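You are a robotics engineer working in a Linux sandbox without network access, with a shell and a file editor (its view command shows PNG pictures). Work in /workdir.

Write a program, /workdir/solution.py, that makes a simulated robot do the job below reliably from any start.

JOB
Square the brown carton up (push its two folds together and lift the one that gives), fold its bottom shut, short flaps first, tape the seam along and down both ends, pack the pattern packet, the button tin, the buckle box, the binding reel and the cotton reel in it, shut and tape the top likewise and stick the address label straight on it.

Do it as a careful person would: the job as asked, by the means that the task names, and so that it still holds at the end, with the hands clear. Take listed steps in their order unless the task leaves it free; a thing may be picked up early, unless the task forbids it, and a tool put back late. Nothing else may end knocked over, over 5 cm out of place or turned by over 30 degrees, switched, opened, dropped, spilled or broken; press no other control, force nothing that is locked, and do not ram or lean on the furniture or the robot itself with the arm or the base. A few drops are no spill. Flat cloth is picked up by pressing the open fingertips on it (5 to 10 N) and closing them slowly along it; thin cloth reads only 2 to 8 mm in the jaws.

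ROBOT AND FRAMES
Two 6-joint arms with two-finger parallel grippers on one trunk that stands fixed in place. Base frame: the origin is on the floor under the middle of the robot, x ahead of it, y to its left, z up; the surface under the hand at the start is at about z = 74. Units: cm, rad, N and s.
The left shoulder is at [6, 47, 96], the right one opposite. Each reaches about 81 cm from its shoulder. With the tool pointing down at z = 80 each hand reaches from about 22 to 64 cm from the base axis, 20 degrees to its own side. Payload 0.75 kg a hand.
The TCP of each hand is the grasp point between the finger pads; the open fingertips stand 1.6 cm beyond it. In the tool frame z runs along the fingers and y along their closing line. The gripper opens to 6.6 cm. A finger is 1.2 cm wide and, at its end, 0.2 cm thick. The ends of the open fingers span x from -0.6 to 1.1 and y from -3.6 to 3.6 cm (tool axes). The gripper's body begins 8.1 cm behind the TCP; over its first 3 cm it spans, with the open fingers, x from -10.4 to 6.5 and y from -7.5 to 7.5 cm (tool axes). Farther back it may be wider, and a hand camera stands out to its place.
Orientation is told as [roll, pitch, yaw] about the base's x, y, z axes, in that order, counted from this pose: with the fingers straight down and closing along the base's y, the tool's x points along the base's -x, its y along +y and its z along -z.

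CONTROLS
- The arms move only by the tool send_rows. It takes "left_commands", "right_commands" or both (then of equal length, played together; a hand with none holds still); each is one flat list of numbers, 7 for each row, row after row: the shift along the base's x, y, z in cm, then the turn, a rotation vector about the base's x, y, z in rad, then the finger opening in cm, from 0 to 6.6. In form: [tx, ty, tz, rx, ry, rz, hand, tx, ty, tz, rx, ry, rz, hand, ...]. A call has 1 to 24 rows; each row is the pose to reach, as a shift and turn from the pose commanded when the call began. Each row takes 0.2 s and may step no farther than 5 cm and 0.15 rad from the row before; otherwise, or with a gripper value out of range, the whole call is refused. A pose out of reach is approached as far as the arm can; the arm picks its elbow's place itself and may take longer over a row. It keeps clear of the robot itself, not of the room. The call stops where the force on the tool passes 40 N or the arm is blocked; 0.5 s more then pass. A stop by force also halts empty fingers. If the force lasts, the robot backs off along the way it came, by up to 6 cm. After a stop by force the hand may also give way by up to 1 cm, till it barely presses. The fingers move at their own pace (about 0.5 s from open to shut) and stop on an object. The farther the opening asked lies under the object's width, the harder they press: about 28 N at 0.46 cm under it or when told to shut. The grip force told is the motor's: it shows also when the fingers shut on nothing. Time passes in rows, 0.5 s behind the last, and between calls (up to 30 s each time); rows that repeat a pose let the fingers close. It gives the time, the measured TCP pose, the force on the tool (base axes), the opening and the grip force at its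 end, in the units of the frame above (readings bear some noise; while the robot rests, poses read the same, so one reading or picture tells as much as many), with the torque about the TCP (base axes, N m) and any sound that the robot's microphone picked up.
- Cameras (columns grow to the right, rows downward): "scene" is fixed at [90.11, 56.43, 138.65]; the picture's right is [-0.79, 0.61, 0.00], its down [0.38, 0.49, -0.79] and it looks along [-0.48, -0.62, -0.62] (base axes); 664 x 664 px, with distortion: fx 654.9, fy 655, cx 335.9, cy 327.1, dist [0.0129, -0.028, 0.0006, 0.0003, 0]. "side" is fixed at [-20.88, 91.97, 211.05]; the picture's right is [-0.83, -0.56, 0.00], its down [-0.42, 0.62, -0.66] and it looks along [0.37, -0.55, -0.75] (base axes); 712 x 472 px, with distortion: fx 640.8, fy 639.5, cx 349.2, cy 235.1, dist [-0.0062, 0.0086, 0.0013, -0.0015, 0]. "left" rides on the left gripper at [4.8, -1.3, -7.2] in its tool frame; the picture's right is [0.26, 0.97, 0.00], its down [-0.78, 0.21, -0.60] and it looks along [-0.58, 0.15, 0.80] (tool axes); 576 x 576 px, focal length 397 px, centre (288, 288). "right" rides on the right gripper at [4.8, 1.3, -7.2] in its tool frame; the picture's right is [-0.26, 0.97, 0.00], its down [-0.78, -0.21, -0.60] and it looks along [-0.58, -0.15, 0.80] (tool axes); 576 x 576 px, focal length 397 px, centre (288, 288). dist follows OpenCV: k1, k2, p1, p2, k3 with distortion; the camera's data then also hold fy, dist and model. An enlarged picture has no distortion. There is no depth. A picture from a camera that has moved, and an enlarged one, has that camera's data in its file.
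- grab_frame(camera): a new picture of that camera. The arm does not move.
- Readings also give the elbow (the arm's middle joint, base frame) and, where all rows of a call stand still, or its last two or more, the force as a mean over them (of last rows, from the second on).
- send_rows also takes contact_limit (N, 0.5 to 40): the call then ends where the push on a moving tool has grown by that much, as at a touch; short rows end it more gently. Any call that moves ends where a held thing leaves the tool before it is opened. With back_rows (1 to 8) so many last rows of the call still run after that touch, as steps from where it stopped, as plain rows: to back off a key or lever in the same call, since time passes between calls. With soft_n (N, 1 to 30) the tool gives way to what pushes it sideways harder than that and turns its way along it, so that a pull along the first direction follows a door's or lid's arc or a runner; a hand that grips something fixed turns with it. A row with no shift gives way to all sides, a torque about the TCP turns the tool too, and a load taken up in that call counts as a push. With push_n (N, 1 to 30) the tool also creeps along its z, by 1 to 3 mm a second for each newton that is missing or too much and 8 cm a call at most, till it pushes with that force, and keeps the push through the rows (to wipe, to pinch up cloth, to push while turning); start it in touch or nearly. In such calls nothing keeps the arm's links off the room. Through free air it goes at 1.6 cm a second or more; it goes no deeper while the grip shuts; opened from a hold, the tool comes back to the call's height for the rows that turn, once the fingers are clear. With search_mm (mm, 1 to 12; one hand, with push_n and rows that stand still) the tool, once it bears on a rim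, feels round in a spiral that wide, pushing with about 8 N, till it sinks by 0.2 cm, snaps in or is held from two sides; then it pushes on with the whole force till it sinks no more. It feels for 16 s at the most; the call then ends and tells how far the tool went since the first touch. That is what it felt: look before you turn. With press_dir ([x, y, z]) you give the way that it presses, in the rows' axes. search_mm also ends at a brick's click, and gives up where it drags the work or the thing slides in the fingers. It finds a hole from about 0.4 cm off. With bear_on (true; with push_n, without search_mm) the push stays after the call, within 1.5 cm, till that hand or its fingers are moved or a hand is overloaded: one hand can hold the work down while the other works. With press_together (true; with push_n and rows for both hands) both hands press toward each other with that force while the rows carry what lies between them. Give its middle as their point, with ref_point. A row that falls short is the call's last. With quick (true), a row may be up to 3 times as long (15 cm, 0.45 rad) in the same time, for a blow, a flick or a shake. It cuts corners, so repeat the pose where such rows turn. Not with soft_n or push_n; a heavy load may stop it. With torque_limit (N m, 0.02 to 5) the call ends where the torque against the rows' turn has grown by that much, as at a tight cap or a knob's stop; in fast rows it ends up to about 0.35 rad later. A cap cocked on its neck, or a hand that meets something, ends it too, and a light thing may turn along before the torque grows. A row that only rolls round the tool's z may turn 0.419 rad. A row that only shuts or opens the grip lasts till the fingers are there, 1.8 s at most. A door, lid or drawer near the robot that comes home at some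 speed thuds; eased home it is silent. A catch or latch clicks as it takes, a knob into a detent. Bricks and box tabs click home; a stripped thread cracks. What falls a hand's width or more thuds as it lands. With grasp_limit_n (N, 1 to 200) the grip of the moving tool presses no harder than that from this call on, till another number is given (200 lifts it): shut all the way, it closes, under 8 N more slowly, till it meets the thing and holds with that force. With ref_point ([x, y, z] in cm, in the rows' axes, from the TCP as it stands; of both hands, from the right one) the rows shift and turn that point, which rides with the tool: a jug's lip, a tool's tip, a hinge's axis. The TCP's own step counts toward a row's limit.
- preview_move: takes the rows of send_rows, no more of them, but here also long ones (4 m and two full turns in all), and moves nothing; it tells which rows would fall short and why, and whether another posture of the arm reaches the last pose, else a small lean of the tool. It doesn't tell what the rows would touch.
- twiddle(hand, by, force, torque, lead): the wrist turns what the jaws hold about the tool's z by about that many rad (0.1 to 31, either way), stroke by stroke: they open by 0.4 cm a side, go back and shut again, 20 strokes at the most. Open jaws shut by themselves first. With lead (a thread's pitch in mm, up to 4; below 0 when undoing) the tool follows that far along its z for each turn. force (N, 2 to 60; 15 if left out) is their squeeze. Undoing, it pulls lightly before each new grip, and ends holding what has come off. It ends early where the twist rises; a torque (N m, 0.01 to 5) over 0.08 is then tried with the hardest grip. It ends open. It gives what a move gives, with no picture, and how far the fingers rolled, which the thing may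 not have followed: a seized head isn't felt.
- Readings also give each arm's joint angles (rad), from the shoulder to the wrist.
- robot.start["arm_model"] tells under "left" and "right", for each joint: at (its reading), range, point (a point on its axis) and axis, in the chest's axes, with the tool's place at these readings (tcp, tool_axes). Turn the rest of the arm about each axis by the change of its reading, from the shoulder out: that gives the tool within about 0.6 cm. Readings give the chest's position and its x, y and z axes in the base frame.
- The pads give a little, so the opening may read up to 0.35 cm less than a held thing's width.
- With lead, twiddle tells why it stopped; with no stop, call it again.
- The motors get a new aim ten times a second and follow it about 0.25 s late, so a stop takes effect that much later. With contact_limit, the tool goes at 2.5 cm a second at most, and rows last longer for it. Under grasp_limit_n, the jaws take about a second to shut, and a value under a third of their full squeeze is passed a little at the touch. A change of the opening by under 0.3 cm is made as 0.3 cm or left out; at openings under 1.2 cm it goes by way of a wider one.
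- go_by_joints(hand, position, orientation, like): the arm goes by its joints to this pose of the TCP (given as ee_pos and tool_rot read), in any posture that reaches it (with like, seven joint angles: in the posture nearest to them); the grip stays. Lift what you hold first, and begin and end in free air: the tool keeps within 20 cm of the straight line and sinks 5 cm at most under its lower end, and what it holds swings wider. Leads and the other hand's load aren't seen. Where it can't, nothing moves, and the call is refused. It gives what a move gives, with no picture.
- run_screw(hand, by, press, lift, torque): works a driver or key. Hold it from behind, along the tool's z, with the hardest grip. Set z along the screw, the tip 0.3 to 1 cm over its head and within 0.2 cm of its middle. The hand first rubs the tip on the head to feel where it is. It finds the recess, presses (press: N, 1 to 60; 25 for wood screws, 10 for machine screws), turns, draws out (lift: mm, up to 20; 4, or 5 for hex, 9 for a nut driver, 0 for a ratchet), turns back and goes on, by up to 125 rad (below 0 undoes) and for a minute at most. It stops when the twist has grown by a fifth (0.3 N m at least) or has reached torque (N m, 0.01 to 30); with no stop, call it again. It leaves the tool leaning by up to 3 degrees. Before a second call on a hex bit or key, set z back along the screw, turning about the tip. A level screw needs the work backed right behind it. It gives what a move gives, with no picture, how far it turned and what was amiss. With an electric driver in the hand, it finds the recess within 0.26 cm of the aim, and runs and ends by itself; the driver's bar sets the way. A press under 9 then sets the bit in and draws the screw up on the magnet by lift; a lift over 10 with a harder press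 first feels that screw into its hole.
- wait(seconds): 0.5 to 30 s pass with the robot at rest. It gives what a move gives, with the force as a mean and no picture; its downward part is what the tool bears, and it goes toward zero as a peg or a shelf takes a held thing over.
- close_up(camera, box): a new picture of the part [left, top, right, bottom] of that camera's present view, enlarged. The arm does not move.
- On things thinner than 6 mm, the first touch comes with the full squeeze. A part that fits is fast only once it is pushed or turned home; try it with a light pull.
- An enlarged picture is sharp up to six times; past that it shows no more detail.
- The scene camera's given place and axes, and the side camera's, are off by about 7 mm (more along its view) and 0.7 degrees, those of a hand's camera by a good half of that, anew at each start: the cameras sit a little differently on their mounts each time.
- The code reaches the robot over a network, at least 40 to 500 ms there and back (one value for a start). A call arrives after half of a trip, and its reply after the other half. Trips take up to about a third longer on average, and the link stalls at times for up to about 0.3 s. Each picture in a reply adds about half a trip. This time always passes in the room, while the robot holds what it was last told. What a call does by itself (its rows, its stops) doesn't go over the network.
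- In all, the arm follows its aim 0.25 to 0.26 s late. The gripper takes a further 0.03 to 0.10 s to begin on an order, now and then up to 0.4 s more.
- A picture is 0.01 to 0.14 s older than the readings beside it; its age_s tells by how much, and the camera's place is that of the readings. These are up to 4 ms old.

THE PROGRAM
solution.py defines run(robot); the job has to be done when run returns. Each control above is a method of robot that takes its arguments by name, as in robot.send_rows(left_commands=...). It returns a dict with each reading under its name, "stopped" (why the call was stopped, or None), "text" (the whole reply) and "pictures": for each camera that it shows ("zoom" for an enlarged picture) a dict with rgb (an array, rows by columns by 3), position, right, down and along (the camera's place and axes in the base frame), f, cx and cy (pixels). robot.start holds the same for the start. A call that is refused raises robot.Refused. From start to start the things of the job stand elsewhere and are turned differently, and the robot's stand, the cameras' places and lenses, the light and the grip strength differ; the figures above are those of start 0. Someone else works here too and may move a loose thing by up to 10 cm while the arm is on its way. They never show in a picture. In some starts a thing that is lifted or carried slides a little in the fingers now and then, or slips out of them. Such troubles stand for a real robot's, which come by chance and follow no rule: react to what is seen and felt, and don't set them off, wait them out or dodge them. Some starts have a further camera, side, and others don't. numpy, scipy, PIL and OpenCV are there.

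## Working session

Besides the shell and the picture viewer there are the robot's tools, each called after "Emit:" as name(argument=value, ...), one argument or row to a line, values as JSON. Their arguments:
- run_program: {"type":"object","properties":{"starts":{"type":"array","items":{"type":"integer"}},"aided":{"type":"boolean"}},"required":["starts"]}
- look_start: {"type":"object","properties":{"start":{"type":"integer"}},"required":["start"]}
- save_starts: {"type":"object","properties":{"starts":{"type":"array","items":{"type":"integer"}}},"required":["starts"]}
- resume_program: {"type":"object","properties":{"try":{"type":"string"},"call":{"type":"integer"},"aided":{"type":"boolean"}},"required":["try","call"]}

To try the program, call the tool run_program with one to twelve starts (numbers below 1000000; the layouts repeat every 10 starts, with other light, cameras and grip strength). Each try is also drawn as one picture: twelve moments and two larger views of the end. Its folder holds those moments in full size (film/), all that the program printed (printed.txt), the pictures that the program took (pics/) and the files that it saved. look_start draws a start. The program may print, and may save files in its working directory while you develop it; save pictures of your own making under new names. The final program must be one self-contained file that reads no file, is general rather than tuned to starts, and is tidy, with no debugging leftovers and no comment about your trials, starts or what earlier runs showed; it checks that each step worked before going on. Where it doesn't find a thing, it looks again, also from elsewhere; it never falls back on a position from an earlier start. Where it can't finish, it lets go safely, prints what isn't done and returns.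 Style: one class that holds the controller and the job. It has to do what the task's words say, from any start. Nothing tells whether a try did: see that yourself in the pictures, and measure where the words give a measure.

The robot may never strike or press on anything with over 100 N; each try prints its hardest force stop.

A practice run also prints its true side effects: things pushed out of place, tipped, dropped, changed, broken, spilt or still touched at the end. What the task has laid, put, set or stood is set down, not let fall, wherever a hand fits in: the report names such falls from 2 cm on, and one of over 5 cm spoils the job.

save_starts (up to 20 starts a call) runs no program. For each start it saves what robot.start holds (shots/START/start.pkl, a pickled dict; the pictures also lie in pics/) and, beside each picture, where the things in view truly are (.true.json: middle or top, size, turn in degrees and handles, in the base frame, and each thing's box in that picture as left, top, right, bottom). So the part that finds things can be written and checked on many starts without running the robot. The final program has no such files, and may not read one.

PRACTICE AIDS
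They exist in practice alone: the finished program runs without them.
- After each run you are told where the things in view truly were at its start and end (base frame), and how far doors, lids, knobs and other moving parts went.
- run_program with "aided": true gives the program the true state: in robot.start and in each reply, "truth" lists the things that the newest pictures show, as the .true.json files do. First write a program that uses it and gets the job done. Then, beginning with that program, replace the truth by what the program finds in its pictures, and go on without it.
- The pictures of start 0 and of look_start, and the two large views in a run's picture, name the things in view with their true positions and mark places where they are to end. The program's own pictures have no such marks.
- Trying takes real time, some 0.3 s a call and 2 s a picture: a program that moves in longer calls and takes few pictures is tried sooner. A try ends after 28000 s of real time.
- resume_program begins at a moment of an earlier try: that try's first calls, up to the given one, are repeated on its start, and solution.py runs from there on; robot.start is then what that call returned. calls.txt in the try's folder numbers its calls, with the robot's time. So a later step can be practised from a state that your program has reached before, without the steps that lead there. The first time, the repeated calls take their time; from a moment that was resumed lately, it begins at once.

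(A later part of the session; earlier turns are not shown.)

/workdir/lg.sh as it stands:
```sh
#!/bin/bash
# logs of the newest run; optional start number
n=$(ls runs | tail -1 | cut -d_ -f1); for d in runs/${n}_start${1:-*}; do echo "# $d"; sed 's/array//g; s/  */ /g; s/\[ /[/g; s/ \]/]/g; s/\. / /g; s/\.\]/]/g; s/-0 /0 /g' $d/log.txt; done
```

```bash
cd /workdir && ls && ./lg.sh 187 | tail -60
```

```text
base.py
dry.py
drymore.py
ed.py
exp.py
fake.py
fin.py
final.py
fit2.py
fit3.pkl
fit3.py
fit4.py
fit_0044.jpg
fit_0047.jpg
fit_0062.jpg
fit_0071.jpg
fit_0076.jpg
fit_0088.jpg
fit_0093.jpg
fit_0103.jpg
fit_0108.jpg
fit_0115.jpg
fit_0126.jpg
fitk.py
geo.py
keys
kin.py
last.sh
lastn.sh
lastz.sh
lg.sh
lib.py
log.txt
mk.sh
mkkeys.py
mont.py
old
pics
reach.py
rec.pkl
runs
shots
solution.py
src
start0
t1.py
t10.py
t11.py
t12.py
t13.py
t14.py
t15.py
t16.py
t17.py
t18.py
t18b.py
t19.py
t2.py
t20.py
t21.py
t22.py
t23.py
t24.py
t25.py
t26.py
t27.py
t28.py
t29.py
t3.py
t30.py
t31.py
t32.py
t33.py
t34.py
t35.py
t36.py
t37.py
t38.py
t39.py
t4.py
t40.py
t41.py
t42.py
t43.py
t44.py
t45.py
t46.py
t47.py
t48.py
t49.py
t5.py
t50.py
t51.py
t52.py
t53.py
t54.py
t55.py
t56.py
t57.py
t58.py
t59.py
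t6.py
t60.py
t61.py
t62.py
t63.py
t64.py
t65.py
t66.py
t67.py
t7.py
t8.py
t9.py
tcam.py
v
views.pkl
vis.py
vp.py
which
#418 fit [39.1 -5.6 148.6 89.9 90 90 95.8 90] v2 0.00 L64 err[-0.2 0 0 -0.9 1.2] th=89 B[f90 l90] T[f90 b90 l90 r90] C[39.3 -5.7 79.2] y149
== #418 tape the top t765 real1739
#422 fit [44 -35.5 8.6 77.8] v3 0.01 L86 gun err[-0.3 0 0] tilt 0/0 yaw 7.0
#427 fit [44 -35.5 8.6 77.8] v3 0.02 L68 gun err[-0.3 0 0] tilt 0/0 yaw 7.0
#429 gun gap 2.18 q [0.4 0.4 2.6 -2.9 0.7 -0]
#433 fit [50.1 0.1 -0.4] v3 0.05 L53 gun err[-0.4 0 0.3] tilt 13/13 yaw 8.0
#438 fit [50.8 -0.5 -0.4] v3 0.10 L38 gun err[0.1 0 0.3] tilt 90/88 yaw 157.0
#442 left seam -0.00 0.73 strip -0.35 0.42
#443 roller [-13.4 0.2 -5.4] miss [0 -0.1 0] F [14 5 -4] TRUE[-13.1 0.2 -5.3] swing[0 -0.2 -0.5] lean-11 cant-0,1
#444 roller [-11.7 0.4 -5.2] miss [0.9 -0.3 -0] F [17 2 -5] rip, snap, rip TRUE[-12.7 0.5 -5.5] swing[0 0.2 3.5] lean-8 cant-0,2
#445 roller [-11.1 0 -5.2] miss [1.5 -0.3 -0] F [17 2 -5] TRUE[-12.8 0.6 -5.8] swing[-0.4 1.9 5.8] lean-5 cant-2,2
#446 roller [-11 0.1 -5.2] miss [1.5 -0.4 -0] F [19 1 -6] TRUE[-12.6 0.3 -5.8] swing[-0.2 0.9 5.3] lean-5 cant-1,3
#447 roller [-11.1 -0.2 -4] miss [1.4 -0.3 -0] F [7 -3 -10] snap, rip TRUE[-12.6 0.3 -4.6] swing[-0.2 1.3 5.5] lean-5 cant-1,2
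#448 roller [-11.1 -0.1 -1.1] miss [1.4 -0.2 -0] F [8 -3 -10] rip TRUE[-12.5 0.2 -1.8] swing[-0.2 1 5] lean-5 cant-1,2
#449 roller [-10.9 0 2.6] miss [1.4 -0.2 -0] F [2 1 -8] TRUE[-11 0.4 2.4] swing[-0.2 1 0.8] lean-7 cant-1,1
#450 left seam -0.05 0.70 strip 0.65 0.26
#451 roller [-9.5 -0.1 1.2] miss [0.4 -0.2 -0] F [11 8 -1] TRUE[-9.6 -0.2 1.1] swing[0.1 -0.5 0.8] lean1 cant0,1
#452 roller [-9.7 0.2 1.1] miss [0.4 -0.3 -0] F [0 -1 8] rip TRUE[-9.4 0 1] swing[0.2 -0.8 -0.4] lean0 cant-0,1
#453 roller [-7.6 0.3 1.1] miss [0.4 -0.4 -0] F [6 3 9] rip TRUE[-7 -0.1 1] swing[0.3 -1.5 -1] lean8 cant1,2
#454 roller [-3.5 0.3 1.1] miss [0.4 -0.6 -0] F [5 2 10] rip TRUE[-3 0 1] swing[0.2 -1.3 -0.9] lean10 cant0,2
#455 left seam -0.05 1.65 strip -0.20 0.25
#460 roller [-3 0.1 1.2] miss [0.4 -0.7 0] F [6 4 10] TRUE[-2.4 -0.1 1] swing[0.2 -1 -0.9] lean12 cant-0,1
#461 roller [2.7 -0.6 0.8] miss [0.4 -0.4 -0.4] F [0 -7 5] rip, rip TRUE[2.4 -0.9 1] swing[0.2 -1 1.7] lean33 cant1,2
#462 roller [9.1 -0.4 0] miss [0.4 -0.2 -1.3] F [1 -10 4] rip, rip TRUE[8.1 -0.5 1.1] swing[0.1 -0.4 4.7] lean55 cant-0,2
#463 roller [14.6 -0.7 -2.6] miss [0.4 0.2 -2.7] F [2 -14 -4] rip TRUE[15.2 0 -2.9] swing[-0.3 1.7 -1.6] lean51 cant-0,0
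#464 roller [13.6 0.2 -2.6] miss [0.2 0.1 -0] F [0 2 -1] TRUE[14.3 0.9 -3.1] swing[-0.3 1.6 -2.2] lean53 cant-0,-1
#465 roller [11.6 0.3 -2.2] miss [-1.2 0 1.1] F [-4 14 -8] TRUE[12.3 1 -2.7] swing[-0.3 1.6 -1.6] lean54 cant-0,-0
#466 roller [10.8 0 -1.2] miss [-1.8 -0.1 1.6] F [-6 15 -7] rip TRUE[12.5 0.7 -2.2] swing[-0.2 1.3 -4.1] lean52 cant0,-0
#467 roller [10.4 -0.1 -0.7] miss [-2.1 0 1.9] F [-6 16 -7] TRUE[12.5 0.8 -2] swing[-0.4 1.9 -5.6] lean50 cant-0,-1
#468 roller [10.3 0 -2] miss [-2.2 0 1.9] F [-6 4 0] TRUE[12.5 1 -3.6] swing[-0.4 2 -6.2] lean50 cant-0,-1
#469 roller [10.4 0 -3.8] miss [-2.1 -0.1 1.9] F [-5 4 0] rip TRUE[12.4 0.9 -5.2] swing[-0.3 1.8 -5.9] lean50 cant-0,-1
#470 roller [17.4 0.2 -2.1] miss [-2.1 -0.2 1.9] F [0 2 -9] TRUE[19.9 1.3 -3.1] swing[-0.4 2 -6.2] lean34 cant-2,-0
 !! #471 roll:1318 heard:snap
#471 roller [8.5 0.3 11] miss [0 -0.1 0] F [-1 1 -8] snap TRUE[10.6 1.3 10.5] swing[-0.4 1.9 -4.8] lean20 cant-2,0
#479 fit [53 -0.5 -0.4] v3 0.08 L42 gun err[-0.3 0.4 0.3] tilt 9/8 yaw 5.0
#483 gun down le[-0.2 -0.1 0.1]F[4 1 1] re[0.4 -0.1 0.4]F[-8 -4 22] th=89 B[b90] T[b90 r90] C[39.7 -5.9 79.2] y150
#489 fit [39.5 -5.8 149.4 89.8 90 91.4 100.6 90] v2 0.02 L78 
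#489 tape heard True
#497 tape [([2.2, 1.8]), ([9.3, 9.6, 9.7, 9.9, 9.8, 9.5, 9.8, 9.2, 9 , 9 , 8.6, 9.1, 9 , 8.5, 8.7, 9.2, 8.9], dtype=float32), ([6.3, 4.8])]
== #497 stick the label on t913 real2095
#499 search address label [46.5 -47.5 -20] 0.32
#501 search address label [46.5 -48 0] 0.51
#508 fit [46.5 -48.3 -0.9 82.5] v3 0.03 L49 address label err[-0.3 -0.2 0.1] yaw -90.0
#512 shut re[0 0.1 0.4]F[-9 2 10] th=89 B[b90] T[b90] C[39.7 -5.8 79.2] y150
 MOVED #513 address label [47 -48.1 83.2] [46.7 -48.1 84.7] near6
 MOVED #514 address label [46.7 -48.1 84.7] [46.1 -47.8 92] near6
#515 lifted white 0.00
#517 fit [39.5 -5.8 149.6 90 90 91.2 99.1 90] v2 0.02 L77 err[-0.2 0.1 0 -0.9 1.3] th=89 B[b90] T[b90 r90] C[39.7 -5.9 79.2] y150
 MOVED #518 address label [46 -47.8 91.9] [37.2 -8.3 90.9] near6
 MOVED #520 address label [37.4 -8.1 91.2] [38.2 -8.7 85.3] near6
#521 laid re[-0.1 0.1 0]F[-1 -6 3] th=89 B[b90 l90] T[f90 b90 l90 r90] C[39.7 -5.7 79.2] y150
 MOVED #522 address label [38.2 -8.7 85.3] [34.3 -6.4 85.7] near6
 MOVED #523 address label [34.3 -6.4 85.7] [32.2 -5.5 92.7] near6
 MOVED #524 address label [32.2 -5.5 92.7] [37.3 -27 96.5] near6
 MOVED #525 address label [37.3 -27 96.5] [49.1 -17.6 105.1] near6
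 MOVED #526 address label [49.1 -17.6 105.1] [30.2 -53.3 101.5] near6
#529 fit [39.5 -5.8 149.4 90.1 90 90.6 99 90] v2 0.02 L78 
#539 dabbed le[0 -0.1 -0]F[1 0 -5] th=89 B[b90 l90] T[f90 b90 l90 r90] C[40.1 -6.7 79.2] y150
#544 fit [32.9 -16.1 -29.9 84.4] v3 0.04 L20 binding reel err[-8 -8.8 4.2] yaw 6.0
== #544 end t997 real2276
```

```bash
cd /workdir && cat src/80_label.py && cat src/85_job.py
```

```text
    # ---------------------------------------------------------------- labelling

    @staticmethod
    def by_label(centre, way, rise=0.0, back=0.0, gap=None):
        """The right hand's pose, a little askew, with the near end of a label between its fingers; `way` runs along the label."""
        R = tool_axes(way * cosd(25) - UP * sind(25), UP) @ turn(vec(0, 1, 0), 15)
        return (*at_tip(centre - way * (3.9 + back) + UP * (0.4 + rise), R), gap)

    def take_label(self):
        """Pinch the end of the label that stands out from the feeder, and peel the label off."""
        def approach(x, y, yaw):
            pose = self.by_label(vec(x, y, FEEDER), heading(yaw), 8, 4, 4.5)
            if self.planned["right"][4] > 0:
                self.park("right")
                self.rewind("right", *pose[:2], 1)
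            self.move(right=pose)

        place = self.find(ADDRESS_LABEL, "right", vec(*self.gun[:2], FEEDER), 25)
        for deeper in (0, 0.5, 0.9):
            place = self.close_in(ADDRESS_LABEL, "right", place, approach, self.fixed)
            centre, way = vec(*place[:2], place[3]), heading(place[2])
            self.move(2, right=self.by_label(centre, way, 0, 4))
            self.settle("right")
            self.move(1, right=self.by_label(centre, way, 0, -deeper))
            self.grip("right", 0)
            self.note("shut", centre, 9, ["right"])
            self.follow(0.8, right=[self.by_label(centre, way, rise, -deeper) for rise in (1.1, 3.6)])
            self.move(2, right=self.by_label(centre, way, 12))
            view, far_half = self.view("right"), centre + way * np.linspace(1, 4.5, 8)[:, None, None] + np.outer(range(-2, 3), np.cross(UP, way))
            self.kept("lifted", [view], f"white {np.nan_to_num(sampled(view, ADDRESS_LABEL.masks(view)[0], far_half)).mean():.2f}")
            if np.nan_to_num(sampled(view, ADDRESS_LABEL.masks(view)[0], far_half)).mean() < 0.7:
                return
        raise RuntimeError("the label does not come off the feeder")

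    def label(self):
        """Lay the label on the top beside the seam, let go of it and press it on."""
        def site(*hands):
            self.sight([90] * 4, hands=hands)
            side = np.cross(UP, self.along)
            return self.rim + UP * 0.25 + side * 3.2, -self.along, side

        self.take_label()
        centre, way, side = site("left")
        self.follow(3, right=[self.by_label(centre + side * 6 + way * 8, way, 12), self.by_label(centre, way, 9)])
        self.settle("right")
        self.follow(1.0, right=[self.by_label(centre, way, rise) for rise in (3.6, 1.6, 0.7)])
        self.note("laid", centre, 12, ["right"])
        self.follow(1.0, right=[self.by_label(centre, way, rise, back, 1.5) for rise, back in ((1.3, 0), (1.6, 1.5), (1.9, 4.5))])
        self.move(2, right=self.by_label(centre, way, 10, 6.5))
        self.move(right=self.shifted("right", vec(5, -22, 4)))
        self.park("right")
        centre, way, side = site(*HANDS)
        R = self.leaning(-heading(100), 30)
        self.swing(left=(*at_tip(centre + UP * 4, R), 0))
        for spot in (centre + way * a + side * b for b in (-2, 2) for a in (4.2, 1.4, -1.4, -4.2)):
            above = at_tip(spot + UP * 1.5, R)
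            self.follow(1.0, left=[above, *[(*at_tip(spot + UP * 0.1, R), 0, -UP * 8)] * 2, above])
        self.note("dabbed", centre, 14, ["left"])
        self.swing(left=(*forward("left", self.outlooks("left", centre)[0]), OPEN))
        views = [self.view("left")]
        self.park("left")
        views += [self.view(camera, centre, 14) for camera in self.fixed]
        x, against, length = match(views, stuck_masks, label_shape, [[*centre[:2], azimuth(way), centre[2]]], [2, 2, 10, 0.3], (1.2, 4))
        if against > 0.25 or length < 6 or abs(x[2] - azimuth(way)) > 6:
            raise RuntimeError("the label is not seen lying straight on the top")

    # ---------------------------------------------------------------- the job

    def steps(self):
        return [("find the carton", self.calibrate), ("square the carton up", self.square), ("fold the bottom shut", self.fold_bottom),
                ("tape the bottom", self.tape), ("turn the carton over", self.turn_over), ("pack the goods", self.pack),
                ("shut the top", self.shut_top), ("tape the top", self.tape), ("stick the label on", self.label)]

    def let_go(self):
        """Put the tape gun back if it is in the hand, open both hands and take them clear."""
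        if "right" in self.load:
            with suppress(Exception):
                self.return_gun()
        for hand in HANDS:
            with suppress(Exception):
                self.adopt(hand)
                self.grip(hand, OPEN)
                self.move(2, **{hand: self.shifted(hand, UP * 4 - self.aim[hand][1][:, 2] * 6)})
                self.park(hand)

    def work(self):
        steps = self.steps()
        for done, (_, step) in enumerate(steps):
            try:
                step()
            except Exception as why:
                self.let_go()
                print(f"Stopped: {why}. Not done: {'; '.join(name for name, _ in steps[done:])}.")
                return
        print("The carton is packed, taped and labelled.")
```

```bash
cd /workdir && cat src/00_head.py src/05_sight.py
```

```text
"""Square a flat carton, tape its bottom, pack it, tape its top and label it, with two arms."""
import re
from collections import namedtuple
from contextlib import suppress
from types import SimpleNamespace

import cv2
import numpy as np
from scipy.ndimage import map_coordinates
from scipy.optimize import least_squares
from scipy.spatial.transform import Rotation

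HANDS = ("left", "right")
UP = np.array([0.0, 0.0, 1.0])
TABLE, CLUTTER = 74.0, 8.5

# Arm: shoulder places, link lengths (cm), joint ranges (rad) and joint stiffness (N m / rad).
SHOULDER = {"left": np.array([6.0, 47.0, 96.0]), "right": np.array([6.0, -47.0, 96.0])}
MIRROR = {"left": -1.0, "right": 1.0}
UPPER_ARM, FOREARM, HAND, ELBOW_OFFSET = 30.594, 30.0, 19.97, np.arctan2(6, 30)
JOINT_RANGE = np.array([[-3.054, 3.054], [-1.815, 1.2217], [0.035, 3.1067],
                        [-3.054, 3.054], [-1.8326, 2.199], [-3.054, 3.054]])
STIFFNESS = np.array([76.0, 150.0, 230.0, 65.0, 100.0, 15.0])
# Droop of each joint (mrad) for a cm of lever of elbow, wrist, hand and hand camera, and its friction (mrad, share of droop).
WEIGHT = np.array([[0, 0, 0, 0], [0.172, 0.349, 0.37, -0.09], [0, 0.283, 0, 0],
                   [0, 0, 0.97, -0.04], [0, 0, 0.72, -0.19], [0, 0, 0, 0.48]])
FRICTION = np.array([[4.8, 2.1, 2.0, 3.2, 2.6, 6.3], [0, 0.53, 0.88, 0.07, 0.11, 0]])
TIP, MIDDLE, EDGE, OPEN, SPREAD = 1.6, 0.39, 0.49, 6.6, 5.0
# A finger's faces near its end: where they lie in the tool's x and, from the opening, in its y, and how they slope.
FINGER_X, FINGER_Y = [(-0.1, -0.4), (0.88, 0.19)], [(0, 0.12), (0.15, 0.47)]
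# How far the six joints (degrees), a hand camera's place (cm) and its axes (degrees) may be from what is read.
ARM_SPREAD = [1.3, 0.7, 0.7, 3, 1.5, 3, 0.35, 0.35, 0.35, 0.4, 0.4, 0.4]

# Points that outline a hand, in tool axes from the TCP.
OUTLINE = np.array([(x, side * y, z) for side in (-1, 1) for x, y, z in [
    (0, 3.6, 1.6), (0, 0.5, 1.6), (1.8, 4.5, -3), (-1.8, 4.5, -3), (2.8, 7.5, -8.1), (-2.8, 7.5, -8.1), (2.8, 7.5, -12),
    (-2.8, 7.5, -12), (6.5, 2.3, -6.5), (6.5, 2.3, -9), (-7, 2.2, -9), (-10.4, 2.2, -10), (-10.4, 2.2, -14),
    (3.5, 3.5, -16), (-3.5, 3.5, -16), (3.5, 3.5, -23), (-3.5, 3.5, -23)]])

# Carton, between its creases.
LONG, WIDE, HIGH, FLAP, CARD, SLOT = 22.0, 15.0, 10.1, 7.5, 0.35, 0.7
# How far the long flaps stay bent outward while the carton is packed.
SPLAY = 18

# Tape gun, in its own axes: x from handle to roller, z along the roller.
ROLLER, ROLLER_RADIUS, HANDLE = np.array([14.25, -5.0, 0.0]), 1.15, np.array([-5.2, -1.7, 0.0])
ROLL, ROLL_RADIUS = np.array([3.7, 0.6, 0.0]), 5.35
GUN_OUTLINE = np.array([(x, y, z) for z in (-2.9, 2.9) for x, y in [(15.4, -6.2), (15.4, -2.5), (8, 5), (3.7, 6.3), (-2, 3), (-15.3, -1.7)]])

# The goods: their size, the colours looked for from afar and from close by, the width of a round one's coloured part, where they
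# are gripped (from their middle), their place in the carton (along it and above its floor) and the lean of the hand there.
Good = namedtuple("Good", "size colours mark grip place level lean")
GOODS = {"pattern packet": Good((13.0, 5.6, 2.0), ("pale", "pale"), None, -1.2, 2.2, 0.0, 6),
         "button tin": Good((5.4, 5.4, 2.4), ("yellow", "yellow"), 4.3, 0.0, -1.3, 2.0, 10),
         "buckle box": Good((5.6, 4.0, 2.2), ("blue", "blue"), None, 0.0, 4.9, 2.0, -5),
         "binding reel": Good((5.2, 5.2, 2.2), ("green", "green"), 4.1, 0.0, -0.7, 4.4, 10),
         "cotton reel": Good((3.6, 3.6, 5.0), ("white on red", "pale"), 3.45, 0.0, -7.2, 0.0, 30)}
BOARD = TABLE + 0.9
LABEL, FEEDER = (11.4, 7.6, 0.02), TABLE + 8.4


def vec(*values):
    return np.array(values, float)


def unit(v):
    return np.asarray(v, float) / np.linalg.norm(v)


def sind(a):
    return np.sin(np.radians(a))


def cosd(a):
    return np.cos(np.radians(a))


def heading(a):
    """The level unit vector at an azimuth in degrees."""
    return vec(cosd(a), sind(a), 0)


def azimuth(v):
    return np.degrees(np.arctan2(v[1], v[0]))


def rotation(rotvec):
    return Rotation.from_rotvec(rotvec).as_matrix()


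def turn(axis, degrees):
    return rotation(unit(axis) * np.radians(degrees))


def rotvec(R):
    return Rotation.from_matrix(R).as_rotvec()


def tool_axes(z, y):
    """Tool axes with the fingers along z and their closing line as near to y as it gets."""
    z = unit(z)
    y = unit(y - z * (y @ z))
    return np.column_stack([np.cross(y, z), y, z])


def about_y(a):
    c, s = np.cos(a), np.sin(a)
    return np.array([[c, 0, s], [0, 1, 0], [-s, 0, c]])


def about_z(a):
    c, s = np.cos(a), np.sin(a)
    return np.array([[c, -s, 0], [s, c, 0], [0, 0, 1]])


def forward(hand, q):
    """The TCP's place and axes at the six joint angles q."""
    m = MIRROR[hand]
    waist = about_z(m * q[0])
    fore = waist @ about_y(q[1] + q[2])
    R = fore @ about_z(m * q[3]) @ about_y(q[4]) @ about_z(m * q[5])
    upper = waist @ about_y(q[1] + ELBOW_OFFSET)
    return SHOULDER[hand] + upper[:, 2] * UPPER_ARM + fore[:, 2] * FOREARM + R[:, 2] * HAND, R


def stretch(hand, p, R):
    """How far the wrist is from the shoulder with the tool at this pose."""
    return np.linalg.norm(p - R[:, 2] * HAND - SHOULDER[hand])


def postures(hand, p, R):
    """The two sets of joint angles that reach a pose, or come nearest to it."""
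    m = MIRROR[hand]
    w = p - R[:, 2] * HAND - SHOULDER[hand]
    waist = np.arctan2(w[1], w[0])
    bend = np.arccos(np.clip((w @ w - UPPER_ARM ** 2 - FOREARM ** 2) / (2 * UPPER_ARM * FOREARM), -1, 0.95))
    lift = np.arctan2(np.hypot(w[0], w[1]), w[2]) - np.arctan2(FOREARM * np.sin(bend), UPPER_ARM + FOREARM * np.cos(bend))
    M = (about_z(waist) @ about_y(lift + bend)).T @ R
    roll, pitch, spin = np.arctan2(M[1, 2], M[0, 2]), np.arccos(np.clip(M[2, 2], -1, 1)), np.arctan2(M[2, 1], -M[2, 0])
    arm = [m * waist, lift - ELBOW_OFFSET, bend + ELBOW_OFFSET]
    return (vec(*arm, m * roll, pitch, m * spin),
            vec(*arm, m * (roll - np.copysign(np.pi, roll)), -pitch, m * (spin - np.copysign(np.pi, spin))))


def room(q):
    """The least distance of a joint from the end of its range."""
    return min((q - JOINT_RANGE[:, 0]).min(), (JOINT_RANGE[:, 1] - q).min())


def nearest_posture(hand, p, R, near):
    return min(postures(hand, p, R), key=lambda q: np.abs(q - near).sum())


def yielding(hand, q):
    """The joints' droop under the arm's own weight, and their give for a force and a torque (N, N cm) at the TCP, in rad."""
    def marks(q):
        p, R = forward(hand, q)
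        spin = R @ axes.T
        return vec(*p, spin[2, 1], spin[0, 2], spin[1, 0],
                   UPPER_ARM * np.cos(q[1] + ELBOW_OFFSET), p[2] - R[2, 2] * HAND, R[2, 2] * 10, R[2, 0] * 10)

    axes = forward(hand, q)[1]
    slopes = (np.array([marks(q + 1e-5 * e) for e in np.eye(6)]) - marks(q)) / 1e-5
    return -(slopes[:, 6:] * WEIGHT).sum(axis=1) / 1000, slopes[:, :6] / STIFFNESS[:, None] / 100


def wrench(force, lever=np.zeros(3)):
    """A force that acts at `lever` from the TCP, with its torque."""
    return vec(*force, *np.cross(lever, force))


def at_tip(point, R, edge=0.0, side=0.0):
    """The TCP pose that puts the fingertips' middle at a point, or a spot beside it along the tool's x and y."""
    return point - R @ vec(MIDDLE + edge, side, TIP), R


# -------------------------------------------------------------------- shapes, and fitting them to pictures

CUBE = np.array([(x, y, z) for x in (-0.5, 0.5) for y in (-0.5, 0.5) for z in (-0.5, 0.5)])
# The places of the table, for maps of it from above.
STEP = 0.5
GRID = np.stack(np.meshgrid(np.arange(10, 85, STEP), np.arange(-80, 80, STEP), indexing="ij"), axis=-1)


def block(centre, axes, size):
    return centre + CUBE * size @ np.transpose(axes)


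def disc(centre, axes, diameter, height):
    ring = [(cosd(a) * diameter / 2, sind(a) * diameter / 2, z * height) for a in range(0, 360, 15) for z in (-0.5, 0.5)]
    return centre + np.array(ring) @ np.transpose(axes)


def carton_plates(centre, along, top, shear=90.0, upper=(0, 0, 0, 0), lower=(0, 0, 0, 0)):
    """The walls and flaps of the carton. Flaps are told by how far they are folded in: front, left, back, right."""
    across = np.cross(top, along)
    slant = across * sind(shear) - along * cosd(shear)
    plates = []
    for i, (way, length, out) in enumerate([(along, LONG, -slant * WIDE), (slant, WIDE, along * LONG),
                                            (-along, LONG, slant * WIDE), (-slant, WIDE, -along * LONG)]):
        normal, middle = np.cross(way, top), centre + out / 2
        plates.append(block(middle + normal * CARD / 2, np.transpose([way, top, normal]), (length, HIGH, CARD)))
        for end, angle in ((top, upper[i]), (-top, lower[i])):
            flap, face = end * cosd(angle) - normal * sind(angle), normal * cosd(angle) + end * sind(angle)
            hinge = middle + end * (HIGH / 2 - CARD * (i % 2))
            plates.append(block(hinge + flap * FLAP / 2 + face * CARD / 2, np.transpose([way, flap, face]), (length - SLOT, FLAP, CARD)))
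    return plates


def project(view, points):
    local = (np.asarray(points) - view.origin) @ view.axes
    return local[..., :2] / np.maximum(local[..., 2:], 1.0) * view.f + view.centre


def moved(view, change):
    """The view from a camera that is shifted by change[:3] and turned by change[3:] degrees."""
    return SimpleNamespace(**{**vars(view), "origin": view.origin + change[:3], "axes": rotation(np.radians(change[3:])) @ view.axes})


def outside(view, solids, pixels):
    """How far pixels lie outside the outline of convex solids, in cm at the solids."""
    distance = np.full(len(pixels), np.inf)
    for solid in solids:
        flat = project(view, solid)
        hull = flat[cv2.convexHull(flat.astype(np.float32), returnPoints=False)[:, 0]]
        sides = np.roll(hull, -1, axis=0) - hull
        normals = sides[:, ::-1] * (1, -1) / (np.hypot(*sides.T)[:, None] + 1e-9)
        distance = np.minimum(distance, (normals @ pixels.T - (normals * hull).sum(axis=1)[:, None]).max(axis=0))
    return distance * np.linalg.norm(np.mean([s[0] for s in solids], axis=0) - view.origin) / view.f


def grown(mask, pixels):
    """A mask widened, or below zero narrowed, by so many pixels."""
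    size = 2 * abs(int(pixels)) + 1
    return (cv2.dilate if pixels > 0 else cv2.erode)(mask.astype(np.uint8), np.ones((size, size), np.uint8)) > 0


def cleaned(mask, pixels=1):
    return grown(grown(mask, -pixels), pixels)


def distances(mask):
    """How far each pixel is from a mask."""
    return np.minimum(cv2.distanceTransform((~mask).astype(np.uint8), cv2.DIST_L2, 3), 1e4)


def covered(view, solids):
    """The pixels that solids cover."""
    mask = np.zeros(view.light.shape, np.uint8)
    for solid in solids:
        if ((solid - view.origin) @ view.axes[:, 2]).min() > 1:
            cv2.fillConvexPoly(mask, cv2.convexHull(np.clip(project(view, solid), -1e4, 1e4).round().astype(np.int32)), 1)
    return mask > 0


def evidence(view, thing, backdrop, solids, margin, count=250):
    """Sample pixels of a thing, of the backdrop and of the border between them, within a margin of solids."""
    def sample(mask):
        pixels = np.argwhere(mask & (beyond < reach))[:, ::-1] + 0.5
        return pixels[np.random.default_rng(0).permutation(len(pixels))[:count]]

    model, reach = covered(view, solids), margin * view.f / np.linalg.norm(solids[0][0] - view.origin)
    inward, outward, beyond = distances(thing), distances(backdrop), distances(model) - distances(~model)
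    facing = np.sum(np.multiply(np.gradient(inward - outward), np.gradient(beyond)), axis=0) > 0
    return sample(facing & (inward + outward < 4.5) & (np.abs(inward - outward) < 1.1)), sample(thing), sample(backdrop & (beyond > -reach))


def misfit(view, solids, samples):
    border, thing, backdrop = np.split(outside(view, solids, np.vstack(samples)), np.cumsum([len(s) for s in samples[:2]]))
    return np.concatenate([border, np.maximum(thing, 0), np.minimum(backdrop, 0)])


def fit(misses, guess, spread, scales=(1.5, 0.5, 0.15), start=None):
    """The values near a guess that make the misses least, with ever less regard for large misses."""
    guess, spread = vec(*guess), vec(*spread)

    def residuals(x, scale):
        miss = misses(guess + x * spread) / scale
        return np.concatenate([miss / np.sqrt(1 + miss ** 2) / 2, x])

    def slopes(x, scale):
        return (np.array([residuals(x + 1e-4 * e, scale) for e in np.eye(len(x))]) - residuals(x, scale)).T / 1e-4

    x = np.zeros(len(guess)) if start is None else (start - guess) / spread
    for scale in scales:
        x = least_squares(residuals, x, slopes, args=(scale,), method="lm", ftol=1e-3, xtol=1e-3, max_nfev=25).x
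    return guess + x * spread


def match(views, masks, shape, guesses, spread, margins):
    """Fit a shape to the outlines in views, from each guess and looking ever farther round it, until it fits.

    Gives its values, the share of pixels that speak against them and the length of outline that bears them out."""
    def gather(x, margin, count=250):
        return [evidence(view, *mask, shape(*x), margin, count) for view, mask in zip(views, shown)]

    def misses(x):
        solids = shape(*x)
        return np.concatenate([misfit(view, solids, sample) for view, sample in zip(views, samples)])

    shown, fits, fine = [masks(view) for view in views], [], min(margins) / 2
    for margin in margins:
        for guess in guesses:
            samples = gather(guess, margin)
            x = fit(misses, guess, spread, (margin / 2, margin / 5))
            samples = gather(x, fine)
            x = fit(misses, guess, spread, (fine / 3, 0.12), x)
            samples, solids = gather(x, fine), shape(*x)
            length = sum((np.abs(outside(view, solids, border)) < 0.3).sum() * np.linalg.norm(solids[0][0] - view.origin) / view.f / 2
                         for view, (border, _, _) in zip(views, gather(x, 0.5, 3000)))
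            fits.append((x, np.mean(np.abs(np.append(misses(x), 1)) > 0.4), length))
        best = max(fits, key=lambda result: result[2] * (1 - result[1]) ** 3)
        if best[1] < 0.04:
            break
    return best


def sampled(view, image, points):
    """A picture's values at rows and columns of points; NaN where the picture doesn't reach."""
    pixels = project(view, points).astype(np.float32) - 0.5
    pixels[(points - view.origin) @ view.axes[:, 2] < 1] = -9
    return cv2.remap(image.astype(np.float32), pixels[..., 0], pixels[..., 1], cv2.INTER_LINEAR, borderValue=np.nan)


def overhead(view, image, height):
    """A map of a picture's values on a level plane."""
    return sampled(view, image, np.insert(GRID, 2, height, axis=2))


def mapped(values, points):
    """The values of a map of the table at some points."""
    return map_coordinates(values, ((points[:, :2] - GRID[0, 0]) / STEP).T, order=1, mode="nearest")


def stripe(view, image, line, across, width):
    """How far beside a line of points a stripe of some width runs that is higher than its sides, and by how much it is."""
    aside, half = np.arange(-6, 6.01, 0.05), width / 2
    strip = sampled(view, image, line[:, None] + aside[:, None] * across)
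    rises = np.nan_to_num(strip[:, 6:] - strip[:, :-6]).mean(axis=0)
    height = np.interp(aside - half, aside[3:-3], rises) - np.interp(aside + half, aside[3:-3], rises)
    best = np.argmax(np.where(np.abs(aside) < 3.2, height, -9))
    return aside[best], height[best]


def search(views, sought, region):
    """The x, y and yaw at which a shape best covers a thing and is surrounded by backdrop, and how well it does so."""
    _, signs, _, shape, height, yaws = sought
    maps = [np.nan_to_num(overhead(view, thing * 1.0 - backdrop, height)) for view in views for thing, backdrop in [signs(view)]]
    score, best = np.clip(np.sum(maps, axis=0), -1, 1), (-np.inf, None, 0)
    for yaw in yaws:
        stamp = np.zeros((141 * 5, 141 * 5), np.uint8)
        for solid in shape(0, 0, yaw):
            cv2.fillConvexPoly(stamp, cv2.convexHull((solid[:, 1::-1] / STEP * 5 + 352).round().astype(np.int32)), 1)
        inner, ring = (cv2.filter2D(score, -1, k[2::5, 2::5] / np.float32(k[2::5, 2::5].sum()), borderType=cv2.BORDER_CONSTANT)
                       for k in (grown(stamp, -3), grown(stamp, 14) & ~grown(stamp, 4)))
        merit = np.where(region, inner + np.minimum(inner, -ring), -2)
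        at = np.unravel_index(np.argmax(merit), score.shape)
        if merit[at] > best[0]:
            best = (merit[at], vec(*GRID[at], yaw), min(inner[at], -ring[at]))
    return best[1:]


def tones(rgb, white=None):
    """Brightness, redness and yellowness of each pixel, against the white of the table."""
    colour = cv2.GaussianBlur(rgb.astype(np.float32), (0, 0), 0.8) + 2
    light, tint = colour.mean(axis=2), np.log(colour[..., :2] / colour[..., 1:])
    if white is None:
        plain = (np.abs(tint).sum(axis=2) < 0.4) & (colour.max(axis=2) < 245)
        white = np.median(tint[plain & (light >= np.percentile(light[plain], 75))], axis=0)
    return light / np.percentile(light, 97), tint[..., 0] - white[0], tint[..., 1] - white[1], white


def card_masks(view):
    """The pixels that show card, and those that show table, wall or floor."""
    light, red, yellow = view.light, view.red, view.yellow
    wooden = cv2.GaussianBlur(np.nan_to_num(1.22 * red - yellow), (0, 0), 3)
    card = (red > 0.12) & (yellow > 0.21) & (yellow < 0.6) & (light > 0.12) & (wooden < 0)
    bare = (red + yellow < 0.24) & (light > 0.45)
    floor = (red > 0.08) & (red < 0.3) & (light > 0.25) & (wooden > 0.012)
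    return cleaned(card, 2), cleaned(bare) | cleaned(floor, 4)


def gun_masks(view):
    """The pixels of the tape gun's red handle and orange roll, and those that are surely something else."""
    warmth = view.red + view.yellow / 2
    return cleaned((warmth > 0.55) & (view.light > 0.1)), cleaned(warmth < 0.42)


def colour_masks(colour):
    """Masks for a printed thing of some colour; pale things stand out from the dark boards only, which may be in the sun."""
    def masks(view):
        light, red, yellow = view.light, view.red, view.yellow
        centimetre = view.f / (view.origin[2] - TABLE)
        brightest = cv2.dilate(cv2.blur(np.nan_to_num(light), (5, 5)), np.ones((2 * int(2.5 * centimetre) + 1,) * 2, np.uint8))
        grey = (light < 0.65 * brightest) & (np.abs(red) < 0.09) & (yellow < 0.02)
        cream = (light > 0.42) & (np.abs(red - 0.03) < 0.06) & (np.abs(yellow - 0.09) < 0.07)
        white = (light > 0.62) & (np.abs(red) < 0.09) & (yellow < 0.2) & ~grey | cream
        thing = {"yellow": (yellow > 0.45) & (red < 0.33) & (light > 0.25),
                 "green": (red < -0.11) & (yellow > 0.03) & (light > 0.35),
                 "blue": (red < -0.14) & (yellow < -0.12) & (red + yellow < -0.32),
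                 "white": white, "pale": white | (red > 0.3),
                 "white on red": white & grown(cleaned((red > 0.45) & (yellow < 0.5 * red)), 3.6 * centimetre)}[colour]
        letter = np.ceil(centimetre / 4)
        thing = cleaned(grown(grown(cleaned(thing), letter), -letter), letter / 2)
        dark = cleaned((light < 0.4) | (light < 0.62) & (red + yellow < -0.04) | grey, 2)
        return thing, ~thing & {"white": dark, "pale": dark, "white on red": np.isfinite(light) & ~white}.get(colour, np.isfinite(light))
    return masks


def print_masks(view):
    """The pixels of white paper with print on it, and those that are not white."""
    centimetre = view.f / (view.origin[2] - FEEDER) * -view.axes[2, 2]
    light = np.nan_to_num(view.light)
    paper = cv2.morphologyEx(light, cv2.MORPH_CLOSE, np.ones((2 * int(0.25 * centimetre) + 3,) * 2, np.uint8))
    white = colour_masks("white")(view)[0]
    printed = white & cleaned(grown(grown(white, -1) & (light < 0.85 * paper), centimetre), 1.4 * centimetre)
    return printed, ~white & np.isfinite(view.light)


def stuck_masks(view):
    """The pixels of white paper, and those of card and tape."""
    paper = colour_masks("white")(view)[0]
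    return paper, cleaned(view.red > 0.12) & ~paper


def good_shape(good):
    """What is looked for of one of the goods: a disc on its top, or its whole body."""
    def shape(x, y, yaw, support=BOARD):
        if good.mark:
            depth = good.size[2] if good.mark > good.size[0] - 0.5 else 0.02
            return [disc(vec(x, y, support + good.size[2] - depth / 2), np.eye(3), good.mark, depth)]
        return [block(vec(x, y, support + good.size[2] / 2), turn(UP, yaw), good.size)]
    return shape


def label_shape(x, y, yaw, height=FEEDER):
    return [block(vec(x, y, height), turn(UP, yaw), LABEL)]


def gun_solids(centre, axes):
    return [disc(centre + axes @ ROLL, axes, 2 * ROLL_RADIUS, 5.0), block(centre + axes @ vec(-8.8, -1.6, 0), axes, (12.9, 2.3, 3.2))]


def resting_gun(x, y, yaw, height=TABLE + 3.8):
    return gun_solids(vec(x, y, height), turn(UP, yaw))


def lying(x, y, yaw, shear=2.0):
    """The carton on its front wall, whose middle is at x, y; `yaw` points along that wall to the left."""
    along = heading(yaw)
    centre = vec(x, y, TABLE + CARD) + (UP * sind(shear) - along * cosd(shear)) * WIDE / 2
    return carton_plates(centre, along, np.cross(along, UP), shear)


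def standing(height):
    """The shape of the carton whose rim is at a height; flaps on the table stand straight or, under a low rim, are shut."""
    def shape(x, y, yaw, shear, *flaps):
        return carton_plates(vec(x, y, height - HIGH / 2), heading(yaw), UP, shear, flaps, [90 * (height < TABLE + HIGH + 2)] * 4)
    return shape


def fingers(gap, length=2.5):
    """The ends of the two fingers, in tool axes."""
    return [np.array([(x + back * slope, side * (gap / 2 + y + back * flare), TIP - back)
                      for back in (0, length) for x, slope in FINGER_X for y, flare in FINGER_Y]) for side in (-1, 1)]


def carried(view, p, R):
    """A view given in tool axes, with the tool at a pose."""
    return SimpleNamespace(**{**vars(view), "origin": p + R @ view.origin, "axes": R @ view.axes})


def arm_errors(series, carton):
    """Joint offsets and camera mounts of both arms, and the flat carton's place, from each hand's views of it."""
    def placed(hand, view, errors):
        return carried(moved(view, errors[6:]), *forward(hand, view.joints + np.radians(errors[:6])))

    def misses(x):
        plates, parts = lying(*x[:3]), []
        for hand, errors in zip(HANDS, x[3:].reshape(2, -1)):
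            parts += [misfit(placed(hand, view, errors), plates, view.samples) for view in series[hand]]
            parts.append(3 * misfit(moved(series[hand][0], errors[6:]), fingers(OPEN), tips[hand]))
        return np.concatenate(parts)

    tips = {}
    for hand, views in series.items():
        light = np.max([view.light for view in views], axis=0)
        border, _, backdrop = evidence(views[0], cleaned(light < 0.38), cleaned(light > 0.48), fingers(OPEN, 0.7), 0.9, 150)
        tips[hand] = (border, border[:0], backdrop)
    x = vec(*carton, *np.zeros(24))
    for margin, scales in ((5, (3, 1.2, 0.5)), (1, (0.25, 0.1))):
        for hand, errors in zip(HANDS, x[3:].reshape(2, -1)):
            for view in series[hand]:
                view.samples = evidence(placed(hand, view, errors), *card_masks(view), lying(*x[:3]), margin, 150)
        x = fit(misses, vec(*carton, *np.zeros(24)), [3, 3, 3] + ARM_SPREAD * 2, scales, x)
    return x[:3], dict(zip(HANDS, x[3:].reshape(2, -1))), np.mean(np.abs(misses(x)) > 0.3)


def camera_error(views, solids):
    """How a fixed camera is shifted and turned, from its views of card in a known place, and the share of pixels against that."""
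    def misses(change):
        return np.concatenate([misfit(moved(view, change), solids, sample) for view, sample in zip(views, samples)])

    change = np.zeros(6)
    for margin, scales in ((5, (2, 0.8)), (1, (0.3, 0.1))):
        samples = [evidence(moved(view, change), *card_masks(view), solids, margin) for view in views]
        change = fit(misses, np.zeros(6), [0.7, 0.7, 0.7, 0.6, 0.6, 0.6], scales, change)
    return change, np.mean(np.abs(np.append(misses(change), 1)) > 0.3) + (len(samples[0][0]) < 100)


# What is looked for on the table: its name, its masks from afar and from close by, its shape, the height of its upper face
# and the ways it may be turned.
Sought = namedtuple("Sought", "name signs masks shape height yaws")
FLAT_CARTON = Sought("flat carton", card_masks, card_masks, lying, TABLE + 0.7, range(50, 131, 4))
TAPE_GUN = Sought("tape gun", gun_masks, gun_masks, resting_gun, TABLE + 5.5, range(-40, 61, 5))
ADDRESS_LABEL = Sought("address label", print_masks, colour_masks("white"), label_shape, FEEDER, range(-40, 41, 10))
```

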